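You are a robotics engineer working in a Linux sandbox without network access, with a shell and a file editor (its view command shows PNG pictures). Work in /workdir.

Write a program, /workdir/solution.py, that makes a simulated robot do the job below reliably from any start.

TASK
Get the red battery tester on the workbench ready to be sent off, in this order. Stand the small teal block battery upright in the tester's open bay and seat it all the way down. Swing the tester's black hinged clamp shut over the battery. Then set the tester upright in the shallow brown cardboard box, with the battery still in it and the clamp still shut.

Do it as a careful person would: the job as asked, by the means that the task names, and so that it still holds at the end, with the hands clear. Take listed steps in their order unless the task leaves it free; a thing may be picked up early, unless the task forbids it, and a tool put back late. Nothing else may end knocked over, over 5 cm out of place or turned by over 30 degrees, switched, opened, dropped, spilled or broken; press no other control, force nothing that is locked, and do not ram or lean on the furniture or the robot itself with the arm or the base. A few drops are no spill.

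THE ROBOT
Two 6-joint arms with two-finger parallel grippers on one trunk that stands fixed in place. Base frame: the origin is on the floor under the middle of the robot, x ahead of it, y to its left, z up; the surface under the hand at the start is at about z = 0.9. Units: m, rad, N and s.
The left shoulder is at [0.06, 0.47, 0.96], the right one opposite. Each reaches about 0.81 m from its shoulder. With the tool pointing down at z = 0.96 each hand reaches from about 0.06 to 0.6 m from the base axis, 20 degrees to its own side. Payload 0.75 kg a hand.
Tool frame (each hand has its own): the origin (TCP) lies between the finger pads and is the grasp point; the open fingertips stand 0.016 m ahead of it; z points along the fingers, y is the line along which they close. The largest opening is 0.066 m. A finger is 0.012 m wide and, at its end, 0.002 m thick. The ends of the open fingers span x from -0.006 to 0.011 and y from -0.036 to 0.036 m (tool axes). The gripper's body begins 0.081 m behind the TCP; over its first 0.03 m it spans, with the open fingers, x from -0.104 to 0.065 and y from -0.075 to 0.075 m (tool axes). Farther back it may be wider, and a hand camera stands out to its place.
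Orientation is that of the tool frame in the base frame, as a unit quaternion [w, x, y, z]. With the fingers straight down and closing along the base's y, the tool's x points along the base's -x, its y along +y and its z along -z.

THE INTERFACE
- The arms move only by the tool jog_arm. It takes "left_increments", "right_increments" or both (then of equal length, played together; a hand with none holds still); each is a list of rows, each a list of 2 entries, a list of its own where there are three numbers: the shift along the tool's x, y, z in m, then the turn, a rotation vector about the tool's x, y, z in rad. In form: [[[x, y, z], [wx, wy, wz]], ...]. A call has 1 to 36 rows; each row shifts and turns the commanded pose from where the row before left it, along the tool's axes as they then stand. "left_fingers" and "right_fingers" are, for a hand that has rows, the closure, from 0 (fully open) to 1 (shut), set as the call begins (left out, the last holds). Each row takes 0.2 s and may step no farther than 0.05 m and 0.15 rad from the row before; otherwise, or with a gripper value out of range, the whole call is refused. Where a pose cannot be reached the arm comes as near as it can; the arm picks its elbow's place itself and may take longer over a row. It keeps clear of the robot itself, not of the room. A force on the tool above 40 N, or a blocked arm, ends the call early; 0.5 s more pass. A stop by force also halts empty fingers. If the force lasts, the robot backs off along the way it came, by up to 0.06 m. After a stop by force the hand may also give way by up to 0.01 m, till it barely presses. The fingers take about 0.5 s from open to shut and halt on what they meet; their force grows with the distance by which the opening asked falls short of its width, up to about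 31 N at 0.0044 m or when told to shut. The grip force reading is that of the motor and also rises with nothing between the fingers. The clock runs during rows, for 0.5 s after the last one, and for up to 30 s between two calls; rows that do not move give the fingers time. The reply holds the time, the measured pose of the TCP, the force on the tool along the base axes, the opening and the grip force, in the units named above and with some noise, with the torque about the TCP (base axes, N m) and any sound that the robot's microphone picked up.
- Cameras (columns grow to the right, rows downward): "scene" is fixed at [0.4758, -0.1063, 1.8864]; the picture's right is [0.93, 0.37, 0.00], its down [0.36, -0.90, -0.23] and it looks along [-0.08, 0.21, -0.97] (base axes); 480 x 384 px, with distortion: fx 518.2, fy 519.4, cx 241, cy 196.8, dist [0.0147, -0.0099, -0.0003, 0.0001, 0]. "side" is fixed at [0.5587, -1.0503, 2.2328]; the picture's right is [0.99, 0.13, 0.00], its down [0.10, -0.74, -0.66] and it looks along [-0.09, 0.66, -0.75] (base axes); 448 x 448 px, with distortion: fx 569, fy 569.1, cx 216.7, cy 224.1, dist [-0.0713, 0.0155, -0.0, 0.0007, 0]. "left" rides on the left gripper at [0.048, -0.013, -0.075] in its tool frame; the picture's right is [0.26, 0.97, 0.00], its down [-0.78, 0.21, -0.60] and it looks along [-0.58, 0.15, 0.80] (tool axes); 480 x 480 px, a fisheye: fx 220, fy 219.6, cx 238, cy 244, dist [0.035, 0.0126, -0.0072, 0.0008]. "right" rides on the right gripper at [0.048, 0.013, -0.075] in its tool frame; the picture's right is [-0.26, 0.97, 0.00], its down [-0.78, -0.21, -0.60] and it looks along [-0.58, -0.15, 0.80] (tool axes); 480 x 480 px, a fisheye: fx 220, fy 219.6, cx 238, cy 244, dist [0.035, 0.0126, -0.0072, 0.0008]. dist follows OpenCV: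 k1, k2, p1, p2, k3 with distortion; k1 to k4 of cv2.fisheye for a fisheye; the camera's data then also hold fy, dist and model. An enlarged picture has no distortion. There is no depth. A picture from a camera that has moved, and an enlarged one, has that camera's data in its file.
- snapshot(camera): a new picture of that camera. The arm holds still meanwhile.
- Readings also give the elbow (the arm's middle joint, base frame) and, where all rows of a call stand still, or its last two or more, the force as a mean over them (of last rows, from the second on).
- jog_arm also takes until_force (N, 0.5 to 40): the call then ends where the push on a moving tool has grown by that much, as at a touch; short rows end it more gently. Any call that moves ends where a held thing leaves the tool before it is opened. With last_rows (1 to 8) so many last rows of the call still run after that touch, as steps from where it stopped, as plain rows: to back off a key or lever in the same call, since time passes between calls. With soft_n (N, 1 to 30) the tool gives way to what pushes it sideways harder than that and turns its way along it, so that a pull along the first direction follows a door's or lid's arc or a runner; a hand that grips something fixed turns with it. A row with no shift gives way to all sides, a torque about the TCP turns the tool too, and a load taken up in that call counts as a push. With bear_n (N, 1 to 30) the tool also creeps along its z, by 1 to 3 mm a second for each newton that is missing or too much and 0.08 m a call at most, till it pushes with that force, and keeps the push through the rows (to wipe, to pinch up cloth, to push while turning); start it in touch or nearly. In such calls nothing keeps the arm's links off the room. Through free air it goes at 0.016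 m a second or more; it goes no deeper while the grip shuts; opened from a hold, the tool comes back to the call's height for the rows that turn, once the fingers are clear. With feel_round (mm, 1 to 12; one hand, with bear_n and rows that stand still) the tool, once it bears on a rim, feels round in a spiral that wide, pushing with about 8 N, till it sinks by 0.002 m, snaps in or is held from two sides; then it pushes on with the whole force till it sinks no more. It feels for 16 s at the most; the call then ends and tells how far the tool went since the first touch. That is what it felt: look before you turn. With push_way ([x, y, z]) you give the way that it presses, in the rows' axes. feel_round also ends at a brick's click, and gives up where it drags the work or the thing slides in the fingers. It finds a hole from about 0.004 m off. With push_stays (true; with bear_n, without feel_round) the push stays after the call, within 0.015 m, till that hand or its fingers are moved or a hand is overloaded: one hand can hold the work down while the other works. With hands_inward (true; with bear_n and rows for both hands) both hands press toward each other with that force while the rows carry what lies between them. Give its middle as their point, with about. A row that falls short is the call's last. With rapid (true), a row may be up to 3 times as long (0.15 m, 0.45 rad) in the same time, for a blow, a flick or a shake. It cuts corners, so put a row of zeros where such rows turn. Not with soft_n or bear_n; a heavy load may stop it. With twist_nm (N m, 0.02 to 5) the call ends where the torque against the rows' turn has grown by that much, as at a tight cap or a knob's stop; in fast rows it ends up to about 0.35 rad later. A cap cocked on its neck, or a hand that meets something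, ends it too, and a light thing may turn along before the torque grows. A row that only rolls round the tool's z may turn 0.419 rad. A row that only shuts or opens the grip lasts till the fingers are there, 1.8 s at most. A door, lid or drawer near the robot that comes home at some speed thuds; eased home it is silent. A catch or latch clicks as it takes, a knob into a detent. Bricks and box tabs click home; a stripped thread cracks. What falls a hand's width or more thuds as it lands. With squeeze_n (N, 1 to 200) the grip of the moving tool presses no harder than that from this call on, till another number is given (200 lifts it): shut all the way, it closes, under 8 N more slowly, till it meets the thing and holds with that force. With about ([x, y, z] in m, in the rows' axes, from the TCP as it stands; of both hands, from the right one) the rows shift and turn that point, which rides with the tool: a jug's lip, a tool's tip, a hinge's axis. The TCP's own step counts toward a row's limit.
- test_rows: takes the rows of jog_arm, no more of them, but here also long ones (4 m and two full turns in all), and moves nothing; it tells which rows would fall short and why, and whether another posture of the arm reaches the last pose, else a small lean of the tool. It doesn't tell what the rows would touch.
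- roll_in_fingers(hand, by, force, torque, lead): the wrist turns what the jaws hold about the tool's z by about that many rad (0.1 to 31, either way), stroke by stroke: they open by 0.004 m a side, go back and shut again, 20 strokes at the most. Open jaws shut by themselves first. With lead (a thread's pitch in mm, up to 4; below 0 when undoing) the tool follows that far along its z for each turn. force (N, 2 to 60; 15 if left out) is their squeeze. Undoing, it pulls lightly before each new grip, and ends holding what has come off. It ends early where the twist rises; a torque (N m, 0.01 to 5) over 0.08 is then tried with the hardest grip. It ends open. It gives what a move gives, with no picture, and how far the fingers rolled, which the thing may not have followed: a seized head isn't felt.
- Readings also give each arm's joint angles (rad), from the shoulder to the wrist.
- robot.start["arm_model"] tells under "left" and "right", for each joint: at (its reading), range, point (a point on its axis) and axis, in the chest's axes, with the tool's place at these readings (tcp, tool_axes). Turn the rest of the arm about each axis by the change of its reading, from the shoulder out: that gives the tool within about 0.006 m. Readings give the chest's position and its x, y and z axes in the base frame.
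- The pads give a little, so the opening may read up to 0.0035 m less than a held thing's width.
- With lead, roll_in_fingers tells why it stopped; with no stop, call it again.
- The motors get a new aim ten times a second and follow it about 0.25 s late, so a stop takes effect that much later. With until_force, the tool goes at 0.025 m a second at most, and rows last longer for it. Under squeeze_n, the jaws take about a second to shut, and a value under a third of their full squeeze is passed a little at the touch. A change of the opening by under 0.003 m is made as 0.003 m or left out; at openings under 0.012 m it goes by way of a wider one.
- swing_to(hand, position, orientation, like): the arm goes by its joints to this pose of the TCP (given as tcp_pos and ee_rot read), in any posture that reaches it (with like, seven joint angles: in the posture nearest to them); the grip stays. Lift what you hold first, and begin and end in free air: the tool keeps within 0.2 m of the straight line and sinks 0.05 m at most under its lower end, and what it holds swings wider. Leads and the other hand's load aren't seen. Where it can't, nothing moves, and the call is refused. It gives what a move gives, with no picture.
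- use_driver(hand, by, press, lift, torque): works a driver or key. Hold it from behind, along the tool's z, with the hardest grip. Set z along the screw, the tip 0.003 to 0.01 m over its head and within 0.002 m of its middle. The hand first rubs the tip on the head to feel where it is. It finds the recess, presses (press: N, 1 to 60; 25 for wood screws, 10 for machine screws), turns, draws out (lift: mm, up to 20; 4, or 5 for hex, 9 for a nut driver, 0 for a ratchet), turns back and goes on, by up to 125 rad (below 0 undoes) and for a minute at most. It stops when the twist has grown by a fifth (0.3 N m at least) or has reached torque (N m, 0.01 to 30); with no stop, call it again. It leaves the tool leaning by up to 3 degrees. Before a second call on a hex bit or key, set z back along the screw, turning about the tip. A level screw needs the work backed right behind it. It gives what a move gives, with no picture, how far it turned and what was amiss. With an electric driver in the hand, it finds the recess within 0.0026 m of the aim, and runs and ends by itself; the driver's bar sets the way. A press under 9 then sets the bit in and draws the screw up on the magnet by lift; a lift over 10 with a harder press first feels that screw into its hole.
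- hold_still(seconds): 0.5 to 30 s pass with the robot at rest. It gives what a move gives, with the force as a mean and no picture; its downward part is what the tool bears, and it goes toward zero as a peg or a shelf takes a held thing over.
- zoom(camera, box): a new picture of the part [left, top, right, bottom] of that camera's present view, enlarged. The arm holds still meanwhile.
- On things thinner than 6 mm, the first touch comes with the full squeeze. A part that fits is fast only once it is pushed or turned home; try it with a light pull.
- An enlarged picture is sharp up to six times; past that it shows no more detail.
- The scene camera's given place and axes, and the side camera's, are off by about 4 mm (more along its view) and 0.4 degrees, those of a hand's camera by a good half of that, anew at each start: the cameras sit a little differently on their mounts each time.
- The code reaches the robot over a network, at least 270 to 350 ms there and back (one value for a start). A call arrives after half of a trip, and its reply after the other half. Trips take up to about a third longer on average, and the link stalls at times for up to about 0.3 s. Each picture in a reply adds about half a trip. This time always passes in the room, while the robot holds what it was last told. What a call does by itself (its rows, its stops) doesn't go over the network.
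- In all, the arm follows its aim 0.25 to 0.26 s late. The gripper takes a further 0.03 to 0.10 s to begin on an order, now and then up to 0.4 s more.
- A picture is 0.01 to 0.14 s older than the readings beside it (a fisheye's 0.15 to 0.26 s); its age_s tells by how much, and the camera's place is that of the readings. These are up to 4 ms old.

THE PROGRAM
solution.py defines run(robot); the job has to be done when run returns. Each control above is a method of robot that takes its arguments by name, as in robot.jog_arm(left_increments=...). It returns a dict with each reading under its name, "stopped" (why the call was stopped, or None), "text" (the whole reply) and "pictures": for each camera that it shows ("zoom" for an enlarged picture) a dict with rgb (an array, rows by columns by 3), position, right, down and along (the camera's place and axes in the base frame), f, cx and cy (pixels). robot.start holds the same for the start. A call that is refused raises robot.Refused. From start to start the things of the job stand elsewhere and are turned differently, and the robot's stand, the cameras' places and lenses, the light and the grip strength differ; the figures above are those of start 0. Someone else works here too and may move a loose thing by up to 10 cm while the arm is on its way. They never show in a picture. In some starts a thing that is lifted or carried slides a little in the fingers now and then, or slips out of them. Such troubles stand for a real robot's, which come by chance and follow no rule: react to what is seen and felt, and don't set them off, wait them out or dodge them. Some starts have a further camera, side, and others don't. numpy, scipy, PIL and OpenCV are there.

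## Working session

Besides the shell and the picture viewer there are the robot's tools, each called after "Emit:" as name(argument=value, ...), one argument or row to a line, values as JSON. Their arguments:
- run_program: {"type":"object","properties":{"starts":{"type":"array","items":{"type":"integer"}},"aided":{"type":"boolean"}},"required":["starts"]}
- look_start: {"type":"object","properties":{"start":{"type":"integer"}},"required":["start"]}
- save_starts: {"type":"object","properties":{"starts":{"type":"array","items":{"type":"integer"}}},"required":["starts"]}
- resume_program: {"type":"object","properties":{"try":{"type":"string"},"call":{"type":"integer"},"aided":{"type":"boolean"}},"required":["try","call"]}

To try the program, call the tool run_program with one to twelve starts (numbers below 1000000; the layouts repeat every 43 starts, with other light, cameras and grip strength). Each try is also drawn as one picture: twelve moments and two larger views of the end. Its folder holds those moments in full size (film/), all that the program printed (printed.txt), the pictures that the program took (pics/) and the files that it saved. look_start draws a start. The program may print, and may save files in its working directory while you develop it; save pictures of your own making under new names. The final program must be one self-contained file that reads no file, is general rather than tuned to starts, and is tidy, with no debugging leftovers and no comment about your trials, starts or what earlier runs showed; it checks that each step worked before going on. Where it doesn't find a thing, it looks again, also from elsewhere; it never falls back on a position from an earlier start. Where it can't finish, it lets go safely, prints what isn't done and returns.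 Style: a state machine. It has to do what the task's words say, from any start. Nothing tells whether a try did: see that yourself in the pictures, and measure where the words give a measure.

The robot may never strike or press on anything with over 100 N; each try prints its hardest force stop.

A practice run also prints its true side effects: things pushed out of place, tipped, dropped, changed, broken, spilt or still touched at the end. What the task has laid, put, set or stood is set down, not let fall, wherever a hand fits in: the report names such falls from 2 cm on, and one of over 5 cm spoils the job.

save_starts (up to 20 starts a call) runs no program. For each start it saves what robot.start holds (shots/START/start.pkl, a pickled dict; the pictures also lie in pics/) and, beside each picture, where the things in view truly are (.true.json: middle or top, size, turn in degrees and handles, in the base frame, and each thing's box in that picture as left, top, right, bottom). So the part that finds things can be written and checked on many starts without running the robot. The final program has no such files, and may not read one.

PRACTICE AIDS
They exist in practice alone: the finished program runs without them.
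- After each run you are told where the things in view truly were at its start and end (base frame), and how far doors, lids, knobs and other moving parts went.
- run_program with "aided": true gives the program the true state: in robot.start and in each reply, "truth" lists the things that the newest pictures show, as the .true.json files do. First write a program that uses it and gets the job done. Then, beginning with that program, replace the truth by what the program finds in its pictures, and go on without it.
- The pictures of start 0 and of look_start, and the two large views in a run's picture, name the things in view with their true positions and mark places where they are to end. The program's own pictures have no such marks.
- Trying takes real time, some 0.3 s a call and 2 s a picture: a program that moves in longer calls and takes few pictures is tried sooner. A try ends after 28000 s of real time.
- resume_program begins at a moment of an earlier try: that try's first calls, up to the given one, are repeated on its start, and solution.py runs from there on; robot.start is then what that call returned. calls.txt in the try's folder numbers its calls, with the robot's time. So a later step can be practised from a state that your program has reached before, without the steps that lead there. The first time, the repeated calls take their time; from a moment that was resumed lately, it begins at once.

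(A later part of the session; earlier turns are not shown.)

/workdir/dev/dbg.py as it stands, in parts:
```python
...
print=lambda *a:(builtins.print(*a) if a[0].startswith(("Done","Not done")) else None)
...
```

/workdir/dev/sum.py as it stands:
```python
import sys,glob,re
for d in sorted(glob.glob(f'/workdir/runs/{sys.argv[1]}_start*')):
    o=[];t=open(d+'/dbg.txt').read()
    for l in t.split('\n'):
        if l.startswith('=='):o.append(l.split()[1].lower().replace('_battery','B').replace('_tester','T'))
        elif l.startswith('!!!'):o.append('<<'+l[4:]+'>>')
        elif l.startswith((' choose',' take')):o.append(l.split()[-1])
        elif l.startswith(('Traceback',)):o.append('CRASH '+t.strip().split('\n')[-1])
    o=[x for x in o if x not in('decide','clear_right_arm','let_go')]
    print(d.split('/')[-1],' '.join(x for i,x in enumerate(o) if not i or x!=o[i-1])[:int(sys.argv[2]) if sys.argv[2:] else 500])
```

Emit:
run_program(
  starts=[1,9,10,11],
  aided=true,
)

```text
start 1: the program ran to its end; ended at 358 s after 214 calls; force stops 4, the hardest at 40 N; side effects: ornament box was pushed out of place; tester is still touched; tester clamp is still touched; picture: runs/019_start1/film.png
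truly, at the start (base frame, m): block battery middle [0.455, 0.323, 0.924], turned -139.0 degrees; battery tester bay top [0.61, 0.199, 0.93], turned -54.0 degrees; battery tester contact clamp middle [0.586, 0.232, 1.016], turned to 115.0 degrees (shut 0.0, open 115.0); battery tester middle [0.597, 0.159, 0.939], turned 36.0 degrees; ornament box top [0.58, -0.096, 0.904], turned -177.0 degrees; empty can middle [0.4, -0.5, 0.961], turned -90.0 degrees; pool water tester read button middle [0.537, 0.4, 0.943], slid to -0.0 (shut 0.0, open 0.004); battery tester test button middle [0.637, 0.161, 0.938], slid to -0.0 (shut 0.0, open 0.004); pool water tester light cap middle [0.637, 0.4, 0.973], turned to -0.0 degrees (shut 0.0, open 110.0); pool water tester middle [0.6, 0.4, 0.922], turned -90.0 degrees
truly, at the end (base frame, m): block battery middle [0.326, 0.209, 1.167], turned -110.0 degrees; battery tester bay top [0.322, 0.208, 1.143], turned 158.0 degrees; battery tester contact clamp middle [0.331, 0.209, 1.196], turned to 0.6 degrees (shut 0.0, open 115.0); battery tester middle [0.314, 0.249, 1.156], turned -111.0 degrees; ornament box top [0.568, 0.136, 0.904], turned -169.0 degrees; battery tester test button middle [0.282, 0.225, 1.163], slid to -0.0 (shut 0.0, open 0.004); empty can middle [0.4, -0.5, 0.961], turned -90.0 degrees; ornament box middle [0.568, 0.136, 0.93], turned -169.0 degrees; pool water tester read button middle [0.537, 0.4, 0.943], slid to -0.0 (shut 0.0, open 0.004); pool water tester light cap middle [0.637, 0.4, 0.973], turned to -0.0 degrees (shut 0.0, open 110.0); pool water tester middle [0.6, 0.4, 0.922], turned -90.0 degrees; test vial middle [0.671, 0.312, 0.931], turned 180.0 degrees
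truly, parts that move: battery tester contact clamp turns from 0 (shut) to 115 (open) degrees: 115 at the start, 0.4 to 115 on the way, 0.6 at the end; pool water tester read button slides from 0 (shut) to 4 (open) mm: -0 at the start, -0 to -0 on the way, -0 at the end; battery tester test button slides from 0 (shut) to 4 (open) mm: -0 at the start, -0 to -0 on the way, -0 at the end; pool water tester light cap turns from 0 (shut) to 110 (open) degrees: -0 at the start, -0 to -0 on the way, -0 at the end; battery drawer slides from 0 (shut) to 400 (open) mm: 0 at the start, 0 to 0 on the way, 0 at the end; pool test drawer slides from 0 (shut) to 400 (open) mm: 0 at the start, 0 to 0 on the way, 0 at the end; bulb drawer slides from 0 (shut) to 400 (open) mm: 0 at the start, 0 to 0 on the way, 0 at the end; date label printer power switch turns from 0 (shut) to 36 (open) degrees: -0 at the start, -0 to -0 on the way, -0 at the end
Not done: setting the tester in the box

start 9: the program ran to its end; ended at 616 s after 298 calls; force stops 0; side effects: none; picture: runs/019_start9/film.png
truly, at the start (base frame, m): block battery middle [0.48, 0.177, 0.924], turned -1.0 degrees; battery tester bay top [0.593, 0.061, 0.93], turned 148.0 degrees; battery tester contact clamp middle [0.627, 0.04, 1.016], turned to 115.0 degrees (shut 0.0, open 115.0); battery tester middle [0.59, 0.103, 0.939], turned -122.0 degrees; ornament box top [0.568, -0.145, 0.904], turned -3.0 degrees; battery tester test button middle [0.553, 0.085, 0.938], slid to -0.0 (shut 0.0, open 0.004); ornament box middle [0.568, -0.145, 0.93], turned -3.0 degrees; pool water tester read button middle [0.587, 0.35, 0.943], slid to -0.0 (shut 0.0, open 0.004)
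truly, at the end (base frame, m): block battery middle [0.426, -0.059, 0.958], turned 98.0 degrees; battery tester bay top [0.428, -0.059, 0.934], turned 8.0 degrees; battery tester contact clamp middle [0.433, -0.058, 0.988], turned to 1.2 degrees (shut 0.0, open 115.0); battery tester middle [0.457, -0.089, 0.943], turned 98.0 degrees; ornament box top [0.568, -0.145, 0.904], turned -3.0 degrees; empty can middle [0.45, -0.55, 0.961], turned -90.0 degrees; battery tester test button middle [0.474, -0.052, 0.942], slid to -0.0 (shut 0.0, open 0.004); pool water tester read button middle [0.587, 0.35, 0.943], slid to -0.0 (shut 0.0, open 0.004)
truly, parts that move: battery tester contact clamp turns from 0 (shut) to 115 (open) degrees: 115 at the start, 0.8 to 115 on the way, 1.2 at the end; battery tester test button slides from 0 (shut) to 4 (open) mm: -0 at the start, -0 to -0 on the way, -0 at the end; pool water tester read button slides from 0 (shut) to 4 (open) mm: -0 at the start, -0 to -0 on the way, -0 at the end; pool water tester light cap turns from 0 (shut) to 110 (open) degrees: -0 at the start, -0 to -0 on the way, -0 at the end; battery drawer slides from 0 (shut) to 400 (open) mm: 0 at the start, 0 to 0 on the way, 0 at the end; pool test drawer slides from 0 (shut) to 400 (open) mm: 0 at the start, 0 to 0 on the way, 0 at the end; date label printer power switch turns from 0 (shut) to 36 (open) degrees: -0 at the start, -0 to -0 on the way, -0 at the end
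Done.

start 10: the program ran to its end; ended at 221 s after 122 calls; force stops 0; side effects: none; picture: runs/019_start10/film.png
truly, at the start (base frame, m): block battery middle [0.475, 0.365, 0.924], turned -102.0 degrees; battery tester bay top [0.52, 0.116, 0.93], turned 163.0 degrees; battery tester contact clamp middle [0.559, 0.105, 1.016], turned to 115.0 degrees (shut 0.0, open 115.0); battery tester middle [0.506, 0.156, 0.939], turned -107.0 degrees; ornament box top [0.492, -0.085, 0.904], turned 178.0 degrees; empty can middle [0.4, -0.5, 0.961], turned -90.0 degrees; battery tester test button middle [0.475, 0.13, 0.938], slid to -0.0 (shut 0.0, open 0.004); pool water tester read button middle [0.537, 0.4, 0.943], slid to -0.0 (shut 0.0, open 0.004); ornament box middle [0.492, -0.085, 0.93], turned 178.0 degrees; pool water tester light cap middle [0.637, 0.4, 0.973], turned to -0.0 degrees (shut 0.0, open 110.0)
truly, at the end (base frame, m): block battery middle [0.375, -0.088, 0.958], turned -160.0 degrees; battery tester bay top [0.374, -0.087, 0.934], turned 110.0 degrees; battery tester contact clamp middle [0.372, -0.083, 0.988], turned to 1.2 degrees (shut 0.0, open 115.0); battery tester middle [0.397, -0.052, 0.943], turned -160.0 degrees; ornament box top [0.492, -0.085, 0.904], turned 178.0 degrees; empty can middle [0.4, -0.5, 0.961], turned -90.0 degrees; battery tester test button middle [0.358, -0.043, 0.942], slid to -0.0 (shut 0.0, open 0.004); pool water tester read button middle [0.537, 0.4, 0.943], slid to -0.0 (shut 0.0, open 0.004); ornament box middle [0.492, -0.085, 0.93], turned 178.0 degrees; pool water tester light cap middle [0.637, 0.4, 0.973], turned to -0.0 degrees (shut 0.0, open 110.0); pool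 water tester middle [0.6, 0.4, 0.922], turned -90.0 degrees
truly, parts that move: battery tester contact clamp turns from 0 (shut) to 115 (open) degrees: 115 at the start, 1.2 to 115 on the way, 1.2 at the end; battery tester test button slides from 0 (shut) to 4 (open) mm: -0 at the start, -0 to -0 on the way, -0 at the end; pool water tester read button slides from 0 (shut) to 4 (open) mm: -0 at the start, -0 to -0 on the way, -0 at the end; pool water tester light cap turns from 0 (shut) to 110 (open) degrees: -0 at the start, -0 to -0 on the way, -0 at the end; battery drawer slides from 0 (shut) to 400 (open) mm: 0 at the start, 0 to 0 on the way, 0 at the end; bulb drawer slides from 0 (shut) to 400 (open) mm: 0 at the start, 0 to 0 on the way, 0 at the end; pool test drawer slides from 0 (shut) to 400 (open) mm: 0 at the start, 0 to 0 on the way, 0 at the end; date label printer power switch turns from 0 (shut) to 36 (open) degrees: -0 at the start, -0 to -0 on the way, -0 at the end
Done.

start 11: the program ran to its end; ended at 187 s after 95 calls; force stops 0; side effects: none; picture: runs/019_start11/film.png
truly, at the start (base frame, m): block battery middle [0.457, 0.215, 0.924], turned -150.0 degrees; battery tester bay top [0.558, 0.159, 0.93], turned 79.0 degrees; battery tester contact clamp middle [0.55, 0.12, 1.016], turned to 115.0 degrees (shut 0.0, open 115.0); battery tester middle [0.596, 0.177, 0.939], turned 169.0 degrees; ornament box top [0.5, -0.1, 0.904], turned -180.0 degrees; empty can middle [0.4, -0.5, 0.961], turned -90.0 degrees; battery tester test button middle [0.567, 0.205, 0.938], slid to -0.0 (shut 0.0, open 0.004); pool water tester read button middle [0.537, 0.4, 0.943], slid to -0.0 (shut 0.0, open 0.004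); ornament box middle [0.5, -0.1, 0.93], turned -180.0 degrees; pool water tester middle [0.6, 0.4, 0.922], turned -90.0 degrees; pool water tester light cap middle [0.637, 0.4, 0.973], turned to -0.0 degrees (shut 0.0, open 110.0); test vial middle [0.68, 0.28, 0.931], turned -180.0 degrees
truly, at the end (base frame, m): block battery middle [0.41, -0.103, 0.958], turned -160.0 degrees; battery tester bay top [0.407, -0.101, 0.934], turned 110.0 degrees; battery tester contact clamp middle [0.405, -0.096, 0.988], turned to 1.2 degrees (shut 0.0, open 115.0); battery tester middle [0.43, -0.066, 0.943], turned -160.0 degrees; ornament box top [0.5, -0.1, 0.904], turned -180.0 degrees; empty can middle [0.4, -0.5, 0.961], turned -90.0 degrees; battery tester test button middle [0.391, -0.057, 0.942], slid to -0.0 (shut 0.0, open 0.004); pool water tester read button middle [0.537, 0.4, 0.943], slid to -0.0 (shut 0.0, open 0.004); pool water tester light cap middle [0.637, 0.4, 0.973], turned to -0.0 degrees (shut 0.0, open 110.0); pool water tester middle [0.6, 0.4, 0.922], turned -90.0 degrees
truly, parts that move: battery tester contact clamp turns from 0 (shut) to 115 (open) degrees: 115 at the start, 1.2 to 115 on the way, 1.2 at the end; battery tester test button slides from 0 (shut) to 4 (open) mm: -0 at the start, -0 to -0 on the way, -0 at the end; pool water tester read button slides from 0 (shut) to 4 (open) mm: -0 at the start, -0 to -0 on the way, -0 at the end; pool water tester light cap turns from 0 (shut) to 110 (open) degrees: -0 at the start, -0 to -0 on the way, -0 at the end; battery drawer slides from 0 (shut) to 400 (open) mm: 0 at the start, 0 to 0 on the way, 0 at the end; pool test drawer slides from 0 (shut) to 400 (open) mm: 0 at the start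, 0 to 0 on the way, 0 at the end; date label printer power switch turns from 0 (shut) to 36 (open) degrees: -0 at the start, -0 to -0 on the way, -0 at the end; date label printer print button slides from 0 (shut) to 4 (open) mm: -0 at the start, -0 to -0 on the way, -0 at the end
Done.
```

```bash
cd /workdir && python3 dev/sum.py 019 1500; grep -n -E '^==|^!!!|search_box| take| put|choose|stopp|left the' runs/019_start1/dbg.txt | cut -c1-190 | sed -n 1,50p
```

```text
019_start1 survey shift h-0t50 inspect takeB h90t35 seatB inspect shut_clamp h-0t45 <<the tester is not seen standing where it was>> survey shut_clamp h-0t30 inspect takeT h90t50 boxT <<the arm stopped short (stopped in row 3 (left hand): the force on the tool passed its limit at 40 N (the readings are from after the stop); the commanded pose is now the measured one)>> survey takeT h90t45 boxT <<the tester has slipped out of the fingers>> <<the arm stopped short (stopped in row 4 (left hand): the force on the tool passed its limit at 40 N (the readings are from after the stop); the commanded pose is now the measured one)>> survey <<the tester was not found>> survey <<the tester was not found>> survey <<the tester was not found>> survey <<the tester was not found>> survey <<the tester was not found>> survey <<the tester was not found>> withdraw
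019_start10 survey takeB h90t20 seatB inspect shut_clamp h20t60 <<the tester is not seen standing where it was>> survey shut_clamp h20t60 <<the tester is not seen standing where it was>> survey shut_clamp h20t60 <<the tester is not seen standing where it was>> survey shut_clamp h40t60 inspect takeT h90t35 boxT inspect withdraw
019_start11 survey takeB h90t45 seatB inspect shut_clamp h180t45 inspect takeT h90t45 <<the tester is not seen standing where it was>> survey takeT h90t45 boxT inspect withdraw
019_start9 survey shift h90t40 inspect shift h-0t10 takeB h90t30 seatB inspect shut_clamp h180t60 inspect takeT h180t45 <<the tester is not seen standing where it was>> survey takeT h180t50 <<the tester is not seen standing where it was>> survey takeT h180t45 <<the tester is not seen standing where it was>> survey takeT h180t50 <<the tester is not seen standing where it was>> survey takeT h180t45 <<the tester is not seen standing where it was>> survey takeT h180t45 <<the tester is not seen standing where it was>> survey takeT h180t45 <<the tester is not seen standing where it was>> survey takeT <<no way to do the step from here>> survey takeT h180t45 <<the tester is not seen standing where it was>> survey takeT h180t45 <<the tester is not seen standing where it was>> survey takeT h180t40 boxT inspect withdraw
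1:== CLEAR_RIGHT_ARM TNone BNone cl115 loadedFalse skew[0.0 0.0 0.0] off[0 0 0]
2:== SURVEY TNone BNone cl115 loadedFalse skew[0.0 0.0 0.0] off[0 0 0]
14:   search_box (573,-104,0.0 y3 l0.0) 0.30
16:   search_box (570,-104,0.0 y3 l0.0) 0.30
23:== DECIDE T(585,149,0.0 y37 l0.0) B(444,321,0.0 y-135 l0.0) cl115 loadedFalse skew[1.4 5.2 -1.1] off[-7 -1 0]
24:== SHIFT T(585,149,0.0 y37 l0.0) B(444,321,0.0 y-135 l0.0) cl115 loadedFalse skew[1.4 5.2 -1.1] off[-7 -1 0]
25: take tester h-0t50
41: put (525,179,0.0 y-60 l0.0)
55:== INSPECT T(525,179,0.0 y-60 l0.0) B(444,321,0.0 y-135 l0.0) cl115 loadedFalse skew[1.7 5.3 -1.1] off[-7 -1 4]
62:== DECIDE T(522,165,0.0 y-63 l0.0) B(444,321,0.0 y-135 l0.0) cl115 loadedFalse skew[1.8 4.6 -1.1] off[-7 -1 -0]
63:== TAKE_BATTERY T(522,165,0.0 y-63 l0.0) B(444,321,0.0 y-135 l0.0) cl115 loadedFalse skew[1.8 4.6 -1.1] off[-7 -1 -0]
64: choose h90t35
65: take battery h90t35
78:== SEAT_BATTERY T(522,165,0.0 y-63 l0.0) B(445,331,0.0 y-134 l0.0) cl115 loadedFalse skew[1.8 4.6 -1.1] off[-7 -1 1]
101:== INSPECT T(522,165,0.0 y-64 l0.0) BNone cl115 loadedTrue skew[1.7 5.0 -1.1] off[-7 -1 1]
109:== DECIDE T(521,165,0.0 y-64 l0.0) BNone cl115 loadedTrue skew[1.8 5.0 -1.1] off[-7 -1 -1]
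110:== SHUT_CLAMP T(521,165,0.0 y-64 l0.0) BNone cl115 loadedTrue skew[1.8 5.0 -1.1] off[-7 -1 -1]
111: choose h-0t45
115:!!! the tester is not seen standing where it was
116:== LET_GO T(521,165,0.0 y-64 l0.0) BNone cl115 loadedTrue skew[1.8 5.0 -1.1] off[-7 -1 -1]
118:== SURVEY T(521,165,0.0 y-64 l0.0) BNone cl115 loadedTrue skew[1.8 5.0 -1.1] off[-7 -1 -1]
130:   search_box (580,-103,0.0 y3 l0.0) 0.29
132:   search_box (580,-103,0.0 y3 l0.0) 0.30
134:== DECIDE T(522,168,0.0 y-64 l0.0) BNone cl115 loadedTrue skew[1.8 4.9 -1.0] off[-6 2 -0]
135:== SHUT_CLAMP T(522,168,0.0 y-64 l0.0) BNone cl115 loadedTrue skew[1.8 4.9 -1.0] off[-6 2 -0]
136: choose h-0t30
144:== INSPECT T(528,170,0.0 y-60 l0.0) BNone cl0 loadedTrue skew[1.3 2.0 -1.0] off[-6 2 -3]
151:== DECIDE T(532,179,0.0 y-60 l0.0) BNone cl0 loadedTrue skew[1.7 1.3 -1.0] off[-6 2 -2]
152:== TAKE_TESTER T(532,179,0.0 y-60 l0.0) BNone cl0 loadedTrue skew[1.7 1.3 -1.0] off[-6 2 -2]
153: choose h90t50
154: take tester h90t50
174:== BOX_TESTER T(521,166,0.0 y-65 l0.0) BNone cl0 loadedTrue skew[3.0 4.9 -1.0] off[-6 2 3]
178:   search_box (568,-104,0.0 y3 l0.0) 0.26
179:   .107 t189 n3 p[473 -104 109] e[7 -1 -27] q[107 -72] op40/23 t[511 -77 76]-161/12 a[487 -109 97]-161/12 cl1 stopped in row 3 (left hand): the force on the tool passed its limit at 40 N
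181:!!! the arm stopped short (stopped in row 3 (left hand): the force on the tool passed its limit at 40 N (the readings are from after the stop); the commanded pose is now the measured one
182:== LET_GO T(521,166,0.0 y-65 l0.0) BNone cl0 loadedTrue skew[3.0 4.9 -1.0] off[-6 2 3]
184: put (521,166,0.0 y-65 l0.0)
185:   .110 t193 n5 p[467 -95 84] e[12 -17 -58] q[185 -101] op40/22 t[504 -66 56]-160/2 a[480 -101 71]-160/2 cl1 stopped in row 3 (left hand): the force on the tool passed its limit at 40 N 
187:!!! the arm stopped short (stopped in row 3 (left hand): the force on the tool passed its limit at 40 N (the readings are from after the stop); the commanded pose is now the measured one
188:== LET_GO T(521,166,0.0 y-65 l0.0) BNone cl0 loadedTrue skew[3.0 4.9 -1.0] off[-6 2 3]
190: put (521,166,0.0 y-65 l0.0)
205:== SURVEY T(521,166,0.0 y-65 l0.0) BNone cl0 loadedTrue skew[3.0 4.9 -1.0] off[-6 2 3]
217:   search_box (568,-107,0.0 y3 l0.0) 0.35
219:   search_box (568,-109,0.0 y3 l0.0) 0.31
223:== DECIDE T(524,167,0.0 y-65 l0.0) BNone cl0 loadedTrue skew[1.4 2.0 -4.3] off[-13 -5 -1]
224:== TAKE_TESTER T(524,167,0.0 y-65 l0.0) BNone cl0 loadedTrue skew[1.4 2.0 -4.3] off[-13 -5 -1]
225: choose h90t45
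226: take tester h90t45
245:== BOX_TESTER T(518,160,0.0 y-69 l0.0) BNone cl0 loadedTrue skew[2.8 4.6 -4.3] off[-13 -5 3]
249:   search_box (566,-106,0.0 y4 l0.0) 0.17
```

View /workdir/runs/019_start1/film.png

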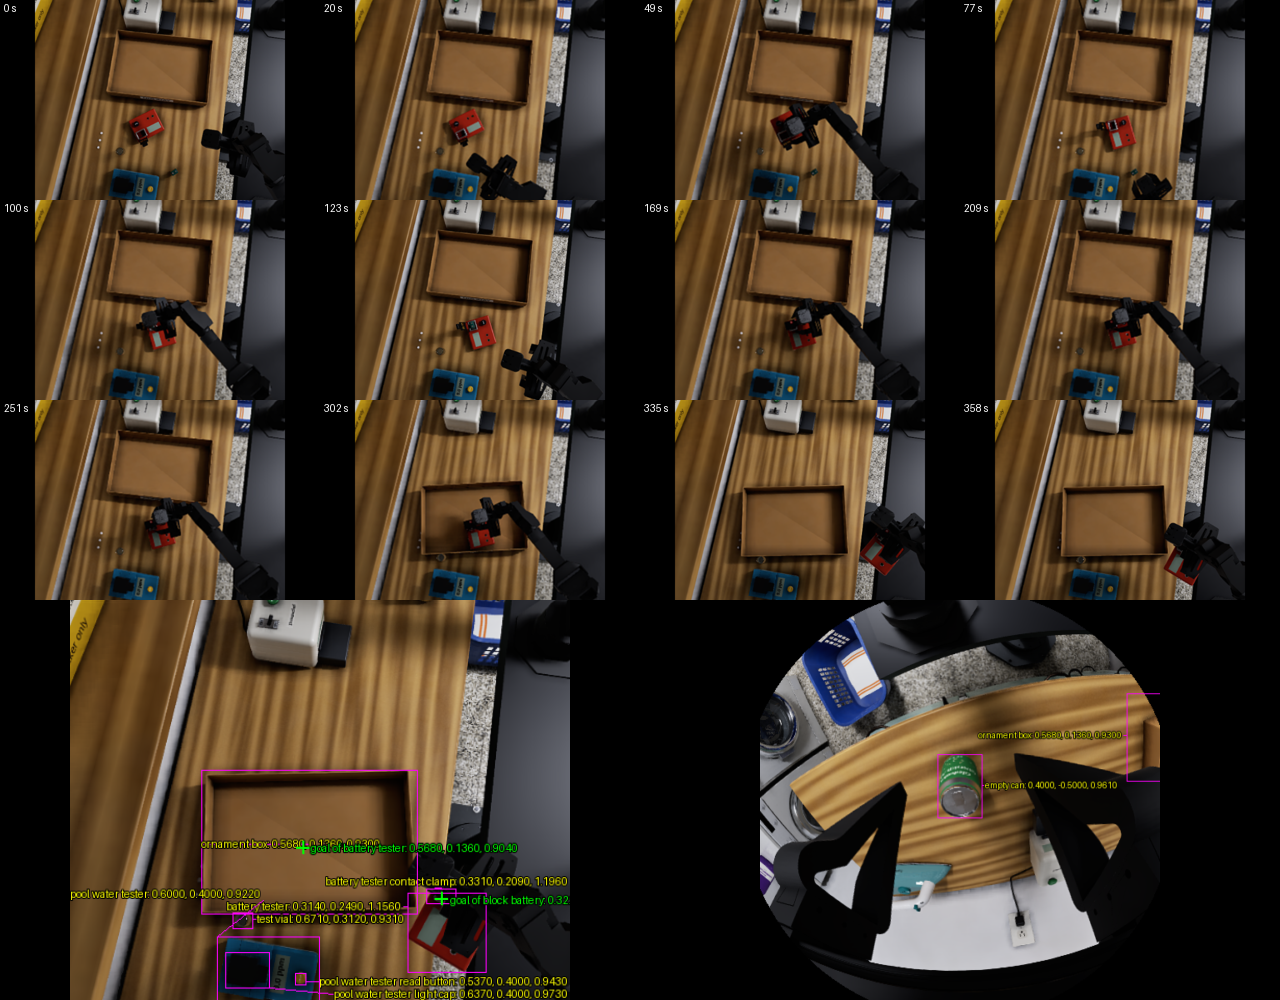

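```bash
cd /workdir && sed -n '152,204p;245,285p' runs/019_start1/dbg.txt | cut -c1-170
```

```text
== TAKE_TESTER T(532,179,0.0 y-60 l0.0) BNone cl0 loadedTrue skew[1.7 1.3 -1.0] off[-6 2 -2]
 choose h90t50
 take tester h90t50
   .87 t160 n19 p[524 134 84] e[-0 -1 1] q[-9 -7] op56/0 t[534 178 39]-64/0 a[571 158 54]-64/0 cl1  
   fit_tester #88 0.14 0.14 54 (531,178,4.1 y-71 l3.3)
   search_tester #88 0.67 0.67 225 (527,163,-7.1 y-65 l3.6)
   .89 t163 n5 p[531 132 61] e[0 -1 -4] q[39 -20] op56/0 t[534 178 39]-64/0 a[571 158 54]-64/0 cl1  
   .90 t164 n1 p[531 133 64] e[0 0 -1] q[38 -15] op56/0 t[534 178 39]-64/0 a[571 158 54]-64/0 cl1  
   fit_tester #91 0.60 0.60 208 (521,165,0.3 y-65 l0.8)
   search_tester #91 0.60 0.60 208 (521,165,0.3 y-65 l0.8)
   .92 t167 n4 p[542 141 51] e[-2 2 0] q[-1 -5] op56/0 t[534 178 39]-64/0 a[571 158 54]-64/0 cl1  
   .93 t168 n1 p[546 137 55] e[2 -2 4] q[-5 5] op56/0 t[534 178 39]-64/0 a[571 158 54]-64/0 cl1  
   .94 t169 n1 p[545 138 52] e[1 -1 1] q[-6 -13] op56/0 t[534 178 39]-64/0 a[571 158 54]-64/0 cl1  
   .95 t170 n2 p[545 138 50] e[0 -0 2] q[-5 -19] op56/0 t[534 178 39]-64/0 a[571 158 54]-64/0 cl1  
   .96 t172 n8 p[546 138 50] e[1 0 2] q[-5 -15] op40/23 t[535 176 39]-64/0 a[572 157 54]-64/0 cl1  
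   best_fit #97 0.68 0.68 110 (521,164,-0.3 y-65 l0.3)
   tip in load [34.0 22.1 37.4] turn [-0 -0 0]
   .98 t175 n4 p[544 139 56] e[-2 0 -9] q[42 -2] op40/23 t[533 176 46]-64/1 a[571 157 59]-64/1 cl1  
   .99 t177 n3 p[546 139 59] e[-0 0 -5] q[51 -15] op40/23 t[534 177 48]-64/0 a[572 157 63]-64/0 cl1  
   .100 t178 n1 p[546 138 63] e[-0 -0 -1] q[51 -11] op40/22 t[534 176 52]-64/0 a[572 157 67]-64/0 cl1  
   best_fit #101 0.74 0.74 118 (521,164,13.5 y-65 l0.2)
   tip in load [33.9 22.4 37.4] turn [-0 0 0]
== BOX_TESTER T(521,166,0.0 y-65 l0.0) BNone cl0 loadedTrue skew[3.0 4.9 -1.0] off[-6 2 3]
   .102 t181 n6 p[546 138 139] e[-0 0 1] q[49 5] op40/23 t[533 176 125]-64/0 a[571 156 140]-64/0 cl1  
   .103 t185 n17 p[479 -100 141] e[-0 2 4] q[3 11] op40/23 t[518 -75 108]-161/14 a[493 -106 129]-161/14 cl1  
   .104 t186 n1 p[481 -102 137] e[2 -0 1] q[15 -17] op40/22 t[520 -77 105]-161/14 a[495 -108 126]-161/14 cl1  
   search_box (568,-104,0.0 y3 l0.0) 0.26
   .107 t189 n3 p[473 -104 109] e[7 -1 -27] q[107 -72] op40/23 t[511 -77 76]-161/12 a[487 -109 97]-161/12 cl1 stopped in row 3 (left hand): the force on the tool passed i
   .108 t190 n0 p[473 -103 98] e[7 -0 -38] q[16 -5] op40/22 t[511 -76 66]-161/11 a[487 -109 86]-161/11 cl1  ['stops so far: 1, the hardest at 40 N']
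!!! the arm stopped short (stopped in row 3 (left hand): the force on the tool passed its limit at 40 N (the readings are from after the stop); the commanded pose is now 
== LET_GO T(521,166,0.0 y-65 l0.0) BNone cl0 loadedTrue skew[3.0 4.9 -1.0] off[-6 2 3]
   .109 t192 n3 p[473 -102 100] e[-1 1 -8] q[16 19] op40/23 t[510 -75 68]-160/10 a[486 -107 88]-160/10 cl1  ['stops so far: 1, the hardest at 40 N']
 put (521,166,0.0 y-65 l0.0)
   .110 t193 n5 p[467 -95 84] e[12 -17 -58] q[185 -101] op40/22 t[504 -66 56]-160/2 a[480 -101 71]-160/2 cl1 stopped in row 3 (left hand): the force on the tool passed it
   .111 t194 n0 p[466 -94 73] e[11 -16 -69] q[12 6] op40/22 t[503 -65 45]-160/1 a[479 -100 61]-161/2 cl1  ['stops so far: 2, the hardest at 40 N']
!!! the arm stopped short (stopped in row 3 (left hand): the force on the tool passed its limit at 40 N (the readings are from after the stop); the commanded pose is now 
== LET_GO T(521,166,0.0 y-65 l0.0) BNone cl0 loadedTrue skew[3.0 4.9 -1.0] off[-6 2 3]
   .112 t195 n2 p[466 -94 83] e[-1 0 -0] q[29 12] op40/22 t[502 -64 55]-160/1 a[479 -99 70]-160/1 cl1  ['stops so far: 2, the hardest at 40 N']
 put (521,166,0.0 y-65 l0.0)
   .113 t197 n6 p[450 -71 120] e[2 -2 -26] q[66 1] op40/23 t[486 -40 92]-160/2 a[463 -75 107]-160/2 cl1  ['stops so far: 2, the hardest at 40 N']
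   .114 t199 n5 p[450 -69 148] e[2 1 2] q[67 8] op40/22 t[487 -38 119]-160/2 a[464 -73 135]-160/2 cl1  ['stops so far: 2, the hardest at 40 N']
   .115 t203 n17 p[517 155 144] e[-4 -2 8] q[11 10] op40/23 t[506 192 116]-66/13 a[540 171 137]-66/13 cl1  ['stops so far: 2, the hardest at 40 N']
   .116 t205 n3 p[523 156 138] e[1 -0 1] q[13 8] op40/23 t[511 194 109]-65/14 a[545 173 130]-65/14 cl1  ['stops so far: 2, the hardest at 40 N']
   .117 t207 n6 p[546 141 66] e[-0 1 1] q[8 13] op40/22 t[534 179 43]-65/4 a[570 158 60]-65/4 cl1  ['stops so far: 2, the hardest at 40 N']
   best_fit #118 0.72 0.72 171 (524,169,3.2 y-66 l4.0)
   tip in load [34.5 22.5 49.2] turn [3 -0 -0]
   .119 t209 n3 p[547 140 71] e[-0 -0 -3] q[11 19] op40/23 t[533 176 48]-65/1 a[571 156 63]-65/1 cl1  ['stops so far: 2, the hardest at 40 N']
 lower (547,140,62.3 y-155 l133.3)
   .120 t211 n3 p[548 140 64] e[1 0 1] q[15 -11] op40/22 t[533 176 41]-64/1 a[571 157 55]-64/1 cl1  ['stops so far: 2, the hardest at 40 N']
   .121 t212 n2 p[549 140 62] e[2 0 3] q[24 -8] op40/22 t[536 177 39]-65/0 a[573 157 54]-65/0 cl1  ['stops so far: 2, the hardest at 40 N']
   .122 t213 n2 p[549 140 62] e[2 0 4] q[7 -3] op40/23 t[536 177 39]-65/0 a[573 157 54]-65/0 cl1  ['stops so far: 2, the hardest at 40 N']
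   .123 t215 n4 p[547 140 59] e[-1 -0 0] q[7 2] op55/0 t[536 177 39]-65/0 a[573 157 54]-65/0 cl1  ['stops so far: 2, the hardest at 40 N']
   .124 t217 n8 p[513 124 99] e[-0 -1 -4] q[55 7] op55/0 t[536 177 39]-65/0 a[573 157 54]-65/0 cl1  ['stops so far: 2, the hardest at 40 N']
== BOX_TESTER T(518,160,0.0 y-69 l0.0) BNone cl0 loadedTrue skew[2.8 4.6 -4.3] off[-13 -5 3]
   .150 t265 n6 p[542 132 135] e[-0 -1 -3] q[49 25] op40/22 t[537 177 121]-65/1 a[574 156 135]-65/1 cl1  ['stops so far: 2, the hardest at 40 N']
   .151 t269 n18 p[436 -95 142] e[-0 1 5] q[17 14] op28/23 t[491 -108 72]-165/45 a[462 -121 99]-165/46 cl47  ['stops so far: 2, the hardest at 40 N']
   .152 t271 n3 p[437 -96 139] e[1 -0 3] q[14 -4] op28/23 t[490 -104 70]-165/41 a[462 -118 96]-165/42 cl42  ['stops so far: 2, the hardest at 40 N']
   search_box (566,-106,0.0 y4 l0.0) 0.17
!!! the tester has slipped out of the fingers
== LET_GO T(518,160,0.0 y-69 l0.0) BNone cl0 loadedTrue skew[2.8 4.6 -4.3] off[-13 -5 3]
   .155 t273 n2 p[436 -95 147] e[-1 1 -2] q[15 16] op28/23 t[488 -100 77]-165/38 a[461 -115 104]-165/39 cl40  ['stops so far: 2, the hardest at 40 N']
 put (518,160,0.0 y-69 l0.0)
   .156 t278 n18 p[538 127 139] e[-3 -5 2] q[9 15] op28/23 t[570 184 70]-64/40 a[589 159 97]-64/41 cl46  ['stops so far: 2, the hardest at 40 N']
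   .157 t279 n1 p[541 132 138] e[0 0 1] q[14 0] op28/23 t[570 189 69]-63/39 a[591 165 96]-63/40 cl45  ['stops so far: 2, the hardest at 40 N']
   .158 t281 n6 p[545 135 81] e[4 3 15] q[-2 -22] op28/23 t[538 180 43]-66/0 a[572 158 58]-66/0 cl0  ['heard: click', 'stops so far: 2, the hardest at 40 N']
   .159 t282 n4 p[546 134 80] e[5 2 15] q[-20 -24] op27/23 t[539 179 43]-66/0 a[572 157 58]-66/0 cl0  ['stops so far: 2, the hardest at 40 N']
   .160 t284 n4 p[544 134 77] e[4 2 12] q[-39 -24] op27/23 t[539 179 43]-66/0 a[572 157 58]-66/0 cl0  ['stops so far: 2, the hardest at 40 N']
   .161 t286 n4 p[542 133 70] e[2 1 7] q[-47 -32] op25/22 t[538 180 43]-66/0 a[572 156 58]-66/1 cl1  ['stops so far: 2, the hardest at 40 N']
   .162 t287 n3 p[542 132 68] e[1 1 5] q[-56 -30] op25/23 t[538 180 43]-67/0 a[571 156 58]-66/1 cl1  ['stops so far: 2, the hardest at 40 N']
   .163 t288 n1 p[542 132 67] e[1 0 5] q[-63 -24] op25/23 t[538 180 43]-67/0 a[571 156 58]-66/1 cl1  ['stops so far: 2, the hardest at 40 N']
   .164 t289 n1 p[541 132 67] e[0 0 5] q[-70 -22] op25/23 t[537 180 43]-67/0 a[571 156 58]-66/1 cl1  ['stops so far: 2, the hardest at 40 N']
 lower (541,132,50.2 y-159 l134.8)
   .165 t290 n5 p[541 132 68] e[0 0 18] q[-90 -49] op25/23 t[537 179 43]-67/0 a[571 156 58]-66/1 cl1 stopped in row 4 (left hand): the force on the tool passed its limit 
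   .166 t291 n0 p[541 132 68] e[0 0 18] q[1 -2] op25/23 t[537 179 43]-67/0 a[571 156 58]-66/1 cl1  ['stops so far: 3, the hardest at 40 N']
!!! the arm stopped short (stopped in row 4 (left hand): the force on the tool passed its limit at 40 N (the readings are from after the stop); the commanded pose is now 
== LET_GO T(518,160,0.0 y-69 l0.0) BNone cl0 loadedTrue skew[2.8 4.6 -4.3] off[-13 -5 3]
   .167 t292 n2 p[539 133 71] e[-2 0 -7] q[25 14] op25/23 t[536 180 43]-67/0 a[569 156 60]-66/1 cl6  ['stops so far: 3, the hardest at 40 N']
 put (518,160,0.0 y-69 l0.0)
   .168 t294 n1 p[541 132 69] e[-0 -0 3] q[-15 2] op25/23 t[537 179 43]-67/0 a[571 155 59]-66/0 cl3  ['stops so far: 3, the hardest at 40 N']
   .169 t295 n3 p[542 131 68] e[1 -0 6] q[-22 -1] op25/23 t[538 179 43]-67/0 a[572 155 59]-66/1 cl3  ['stops so far: 3, the hardest at 40 N']
   .170 t296 n3 p[542 131 68] e[2 -0 6] q[-27 -6] op25/23 t[538 179 43]-67/0 a[572 155 59]-66/0 cl3  ['stops so far: 3, the hardest at 40 N']
   .171 t298 n3 p[542 131 68] e[2 -1 6] q[-32 -11] op25/23 t[538 179 43]-67/0 a[572 155 58]-66/0 cl2  ['stops so far: 3, the hardest at 40 N']
   .172 t299 n3 p[543 131 68] e[2 -1 6] q[-36 -19] op25/23 t[538 179 43]-67/0 a[572 155 58]-66/1 cl2  ['stops so far: 3, the hardest at 40 N']
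   .173 t300 n1 p[542 131 68] e[2 -0 5] q[-42 -23] op25/23 t[538 179 43]-67/0 a[572 155 58]-66/1 cl2  ['stops so far: 3, the hardest at 40 N']
 lower (541,132,50.2 y-159 l134.8)
   .174 t302 n5 p[542 132 68] e[1 -0 18] q[-61 -41] op25/23 t[538 179 43]-67/0 a[573 155 58]-66/1 cl1 stopped in row 4 (left hand): the force on the tool passed its limit
   .175 t303 n0 p[542 132 68] e[1 -0 18] q[0 -0] op25/23 t[538 179 43]-67/0 a[573 155 58]-66/1 cl1  ['stops so far: 4, the hardest at 40 N']
!!! the arm stopped short (stopped in row 4 (left hand): the force on the tool passed its limit at 40 N (the readings are from after the stop); the commanded pose is now 
== LET_GO T(518,160,0.0 y-69 l0.0) BNone cl0 loadedTrue skew[2.8 4.6 -4.3] off[-13 -5 3]
   .176 t304 n2 p[541 132 71] e[-1 0 -7] q[24 15] op25/23 t[537 178 43]-67/0 a[571 155 61]-66/1 cl6  ['stops so far: 4, the hardest at 40 N']
 put (518,160,0.0 y-69 l0.0)
   .177 t305 n1 p[542 132 67] e[1 -0 2] q[-12 -2] op25/23 t[538 178 43]-67/0 a[572 155 58]-66/0 cl1  ['stops so far: 4, the hardest at 40 N']
   .178 t306 n1 p[542 132 67] e[1 -0 5] q[-15 -8] op25/23 t[538 178 43]-67/0 a[572 155 58]-66/0 cl1  ['stops so far: 4, the hardest at 40 N']
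 lower (541,132,50.2 y-159 l134.8)
```

```bash
cd /workdir && cat > dev/carry.py <<'E'
import sys,glob,re
for d in sorted(sum([glob.glob(f'/workdir/runs/{a}_start*') for a in sys.argv[1:]],[])):
    try:t=open(d+'/dbg.txt').read().split('\n')
    except: continue
    o=None
    for l in t:
        if l.startswith(' take tester'):
            if o and len(o)>1:print(d[14:],*o)
            o=[l.split()[-1]]
        elif o is not None:
            m=re.search(r'p\[(\S+) (\S+) (\S+)\].* op(\d+)/(\d+) t\[\S+ \S+ (\S+)\](\S+)/(\d+)',l)
            if m and int(m[5])>8:
                if len(o)==1:o.append('F'+m[5]);z0=int(m[3])-int(m[6])
                x=f"{m[6]}:{int(m[3])-int(m[6])-z0}/{m[8]}"
                if int(m[6])>46:o.append(x)
            if l.startswith(('== INSPECT','== SURVEY')):
                if len(o)>1:print(d[14:],*o)
                o=None
E
python3 dev/carry.py 010 012 013 014 015 016 019 | cut -c1-220; python3 - <<'E'
import json,glob
for f in glob.glob('/workdir/shots/1/pics/000_scene.true.json'):
    for t in json.load(open(f))['things']:
        if 'battery' in t['name']:print(t)
E
```

```text
010_start3 h90t20 F33 55:-1/1 125:0/2 120:4/2 123:4/2 54:4/2 57:3/1 67:3/1 63:3/2 59:3/2 96:3/5 124:3/2 125:2/1 60:3/1 54:2/0 48:2/0
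010_start3 h90t25 F33 55:0/1 125:0/1 121:3/2 123:3/1 51:3/2 50:3/2 49:4/2 59:3/2 67:2/2 61:2/3 52:3/3 47:2/3
012_start3 h90t20 F33 55:0/1 60:1/0 125:3/3 122:3/2 50:3/2 60:3/3 61:2/1 54:2/2
013_start5 h-90t30 F31 53:1/1 127:1/1 124:3/0 63:3/0 54:3/1
013_start6 h-90t35 F33
013_start6 h-90t30 F33 54:1/1 171:2/1 165:4/0 160:3/1 164:3/0 69:5/2 58:4/3 48:3/1
014_start2 h-90t30 F31 53:0/1 57:0/1 126:-1/1 132:-1/0 127:-1/1 65:-1/1 69:-2/1 65:-2/1 59:-1/1
015_start0 h-0t40 F31 60:0/0 64:2/1 53:2/1
015_start1 h-0t40 F23 55:0/1 62:1/2 62:-1/3 65:2/4 53:3/2
015_start2 h-0t40 F31 47:0/2 60:0/0 130:-1/1 130:1/1 59:1/1 50:1/1
015_start7 h-0t40 F23 50:0/1 59:0/0 65:-1/0 71:-1/1 65:-2/1 54:-2/1
016_start1 h-0t50 F23 48:1/2 53:1/1 65:1/1
019_start1 h-0t50 F24 49:1/0 166:2/0 168:7/4 162:6/4 50:6/9
019_start1 h90t50 F23 48:0/0 52:0/0 125:3/0 108:22/14 105:21/14 76:22/12 66:21/11 68:21/10 56:17/2 55:17/1 92:17/2 119:18/2 116:17/13 109:18/14 48:12/1
019_start1 h90t45 F23 50:0/1 121:2/1 72:58/45 70:57/41 77:58/38 70:57/40 69:57/39
019_start10 h90t35 F32 54:-1/0 129:-1/0 131:-1/1 126:0/0 58:0/0
019_start11 h90t45 F31 50:-1/1 51:0/0 125:-1/1 139:-3/2 127:-3/1 61:-3/0
019_start9 h90t40 F33 50:-1/1 54:-1/0 53:9/1
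019_start9 h180t40 F33 52:-1/0 127:-2/1 120:11/2 114:11/2 47:12/2
{'name': 'block battery', 'centre': [0.455, 0.323, 0.924], 'size': [0.026, 0.017, 0.048], 'yaw': -139.0, 'tilt': 0, 'foot_top_z': [0.9, 0.948], 'box': [260, 323, 275, 338]}
{'name': 'battery tester bay', 'top': [0.61, 0.199, 0.93], 'size': [0.024, 0.032], 'yaw': -54.0}
{'name': 'battery tester contact clamp', 'centre': [0.586, 0.232, 1.016], 'handles': [[0.58, 0.239, 1.033]], 'moves': 'turns', 'axis': [-0.81, -0.59, 0.0], 'pivot': [0.566, 0.202, 0.985], 'now': 115.0, 'shut_open': [0.0, 115.0], 'box': [200, 263, 218, 282]}
{'name': 'battery tester', 'centre': [0.597, 0.159, 0.939], 'size': [0.12, 0.1, 0.079], 'yaw': 36.0, 'tilt': 0, 'foot_top_z': [0.9, 0.979], 'box': [180, 208, 248, 274]}
{'name': 'battery tester test button', 'centre': [0.637, 0.161, 0.938], 'handles': [[0.637, 0.161, 0.942]], 'moves': 'slides', 'axis': [0.0, 0.0, -1.0], 'now': -0.0, 'shut_open': [0.0, 0.004], 'box': [190, 233, 200, 243]}
```

```bash
cd /workdir && sed -n '286,312p' runs/019_start1/dbg.txt | cut -c1-130; grep -B4 -E '^!!! the tester is not seen st' runs/019_start{9,10,11}/dbg.txt | grep -E 'tester #' | cut -c10-100 | head -40
```

```text
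   .179 t308 n5 p[543 131 66] e[2 -1 16] q[-31 -21] op25/23 t[538 178 43]-67/0 a[573 155 58]-66/1 cl1  ['stops so far: 4, the hard
   .180 t309 n2 p[544 132 67] e[3 -0 4] q[-36 -7] op25/23 t[539 178 43]-67/0 a[574 155 58]-66/0 cl1  ['stops so far: 4, the hardes
   .181 t310 n2 p[543 132 67] e[2 -0 4] q[-39 -17] op25/23 t[539 178 43]-67/0 a[573 155 58]-66/1 cl1  ['stops so far: 4, the harde
   .182 t316 n4 p[542 132 66] e[2 -0 3] q[-39 -13] op27/0 t[538 177 43]-66/0 a[572 155 58]-66/0 cl1  ['stops so far: 4, the hardes
   .183 t319 n8 p[503 117 69] e[-5 -2 -42] q[52 7] op27/0 t[497 163 46]-65/3 a[532 141 59]-65/3 cl1  ['stops so far: 4, the hardes
== SURVEY T(518,160,0.0 y-69 l0.0) BNone cl0 loadedTrue skew[2.8 4.6 -4.3] off[-13 -5 3]
   .184 t322 n12 p[300 197 282] e[-4 5 2] q[33 23] op28/0 t[309 253 258]-111/16 a[321 213 268]-111/16 cl1  ['heard: click', 'stops
   search_tester #185 0.35 0.35 120 (253,246,0.0 y-111 l0.1)
   search_tester None
   search_tester #187 0.20 0.20 70 (444,345,-22.9 y-116 l2.0)
!!! the tester was not found
== LET_GO T(518,160,0.0 y-69 l0.0) BNone cl0 loadedTrue skew[2.8 4.6 -4.3] off[-13 -5 3]
   .188 t326 n4 p[300 197 284] e[-5 5 3] q[32 19] op27/0 t[309 253 259]-111/15 a[321 213 270]-111/15 cl1  ['stops so far: 4, the h
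== SURVEY T(518,160,0.0 y-69 l0.0) BNone cl0 loadedTrue skew[2.8 4.6 -4.3] off[-13 -5 3]
   .189 t328 n6 p[365 259 278] e[-0 -2 -2] q[1 20] op28/0 t[363 310 254]-96/16 a[384 274 265]-96/16 cl1  ['stops so far: 4, the ha
   search_tester #190 0.23 0.23 79 (380,323,0.1 y-82 l0.0)
   search_tester None
   search_tester #192 0.20 0.20 65 (433,412,42.3 y-100 l0.7)
!!! the tester was not found
== LET_GO T(518,160,0.0 y-69 l0.0) BNone cl0 loadedTrue skew[2.8 4.6 -4.3] off[-13 -5 3]
   .193 t332 n4 p[366 260 279] e[1 -1 -1] q[0 19] op27/0 t[363 309 255]-96/15 a[385 273 265]-96/15 cl1  ['stops so far: 4, the har
== SURVEY T(518,160,0.0 y-69 l0.0) BNone cl0 loadedTrue skew[2.8 4.6 -4.3] off[-13 -5 3]
   .194 t335 n8 p[244 149 279] e[0 -0 -1] q[3 19] op28/0 t[262 207 256]-122/15 a[266 165 266]-121/15 cl1  ['stops so far: 4, the h
   search_tester None
   search_tester None
   search_tester #197 0.20 0.20 69 (412,266,-25.3 y-127 l2.6)
!!! the tester was not found
start9/dbg.txt-   fit_tester #104 0.57 0.57 195 (595,191,0.1 y-163 l0.2)
start9/dbg.txt-   search_tester #104 0.22 0.22 70 (619,197,2.3 y-88 l2.5)
start9/dbg.txt-   search_tester #119 0.60 0.60 220 (598,187,1.1 y-165 l0.8)
start9/dbg.txt-   fit_tester #121 0.46 0.46 147 (597,183,1.5 y-168 l0.7)
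start9/dbg.txt-   search_tester #121 0.20 0.20 72 (599,192,-2.1 y-96 l3.1)
start9/dbg.txt-   search_tester #136 0.66 0.66 222 (600,191,-1.6 y-164 l0.7)
start9/dbg.txt-   fit_tester #138 0.56 0.56 190 (600,191,0.6 y-164 l0.2)
start9/dbg.txt-   search_tester #138 0.42 0.42 138 (598,187,1.5 y-167 l0.7)
start9/dbg.txt-   search_tester #153 0.64 0.64 227 (600,193,-2.1 y-163 l1.0)
start9/dbg.txt-   fit_tester #155 0.45 0.45 143 (599,189,1.2 y-166 l0.5)
start9/dbg.txt-   search_tester #155 0.45 0.45 142 (601,190,1.1 y-166 l0.5)
start9/dbg.txt-   search_tester #170 0.70 0.70 238 (599,191,-2.1 y-164 l0.6)
start9/dbg.txt-   fit_tester #172 0.57 0.57 190 (598,191,0.2 y-164 l0.3)
start9/dbg.txt-   search_tester #172 0.17 0.17 56 (616,197,-2.4 y-85 l3.8)
start9/dbg.txt-   search_tester #187 0.70 0.70 233 (597,191,-1.9 y-163 l0.6)
start9/dbg.txt-   fit_tester #189 0.56 0.56 188 (597,191,0.5 y-163 l0.4)
start9/dbg.txt-   search_tester #189 0.39 0.39 130 (598,188,1.1 y-167 l0.2)
start9/dbg.txt-   fit_tester #207 0.55 0.55 185 (599,191,0.5 y-164 l0.2)
start9/dbg.txt-   search_tester #207 0.19 0.19 60 (611,204,-5.2 y-101 l0.4)
start9/dbg.txt-   search_tester #235 0.62 0.62 208 (599,190,-1.4 y-163 l0.6)
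start9/dbg.txt-   fit_tester #237 0.55 0.55 187 (599,190,0.7 y-163 l0.4)
start9/dbg.txt-   search_tester #237 0.19 0.19 63 (629,197,-6.8 y-85 l0.6)
start9/dbg.txt-   fit_tester #255 0.55 0.55 187 (597,191,-0.2 y-163 l0.2)
start9/dbg.txt-   search_tester #255 0.18 0.18 58 (612,205,-6.7 y-106 l1.3)
start10/dbg.txt-   fit_tester #44 0.24 0.24 44 (496,143,-2.0 y-97 l4.1)
start10/dbg.txt-   search_tester #44 0.21 0.21 42 (490,71,10.4 y92 l6.3)
start10/dbg.txt-   fit_tester #59 0.49 0.49 77 (503,156,5.6 y-109 l1.4)
start10/dbg.txt-   search_tester #59 0.26 0.26 56 (493,57,5.3 y92 l2.9)
start10/dbg.txt-   fit_tester #74 0.46 0.46 70 (503,156,4.9 y-109 l1.5)
start10/dbg.txt-   search_tester #74 0.21 0.21 41 (492,64,3.7 y91 l6.9)
start11/dbg.txt-   fit_tester #55 0.58 0.58 197 (596,169,-0.4 y168 l0.2)
start11/dbg.txt-   search_tester #55 0.58 0.58 197 (596,169,-0.4 y168 l0.2)
```

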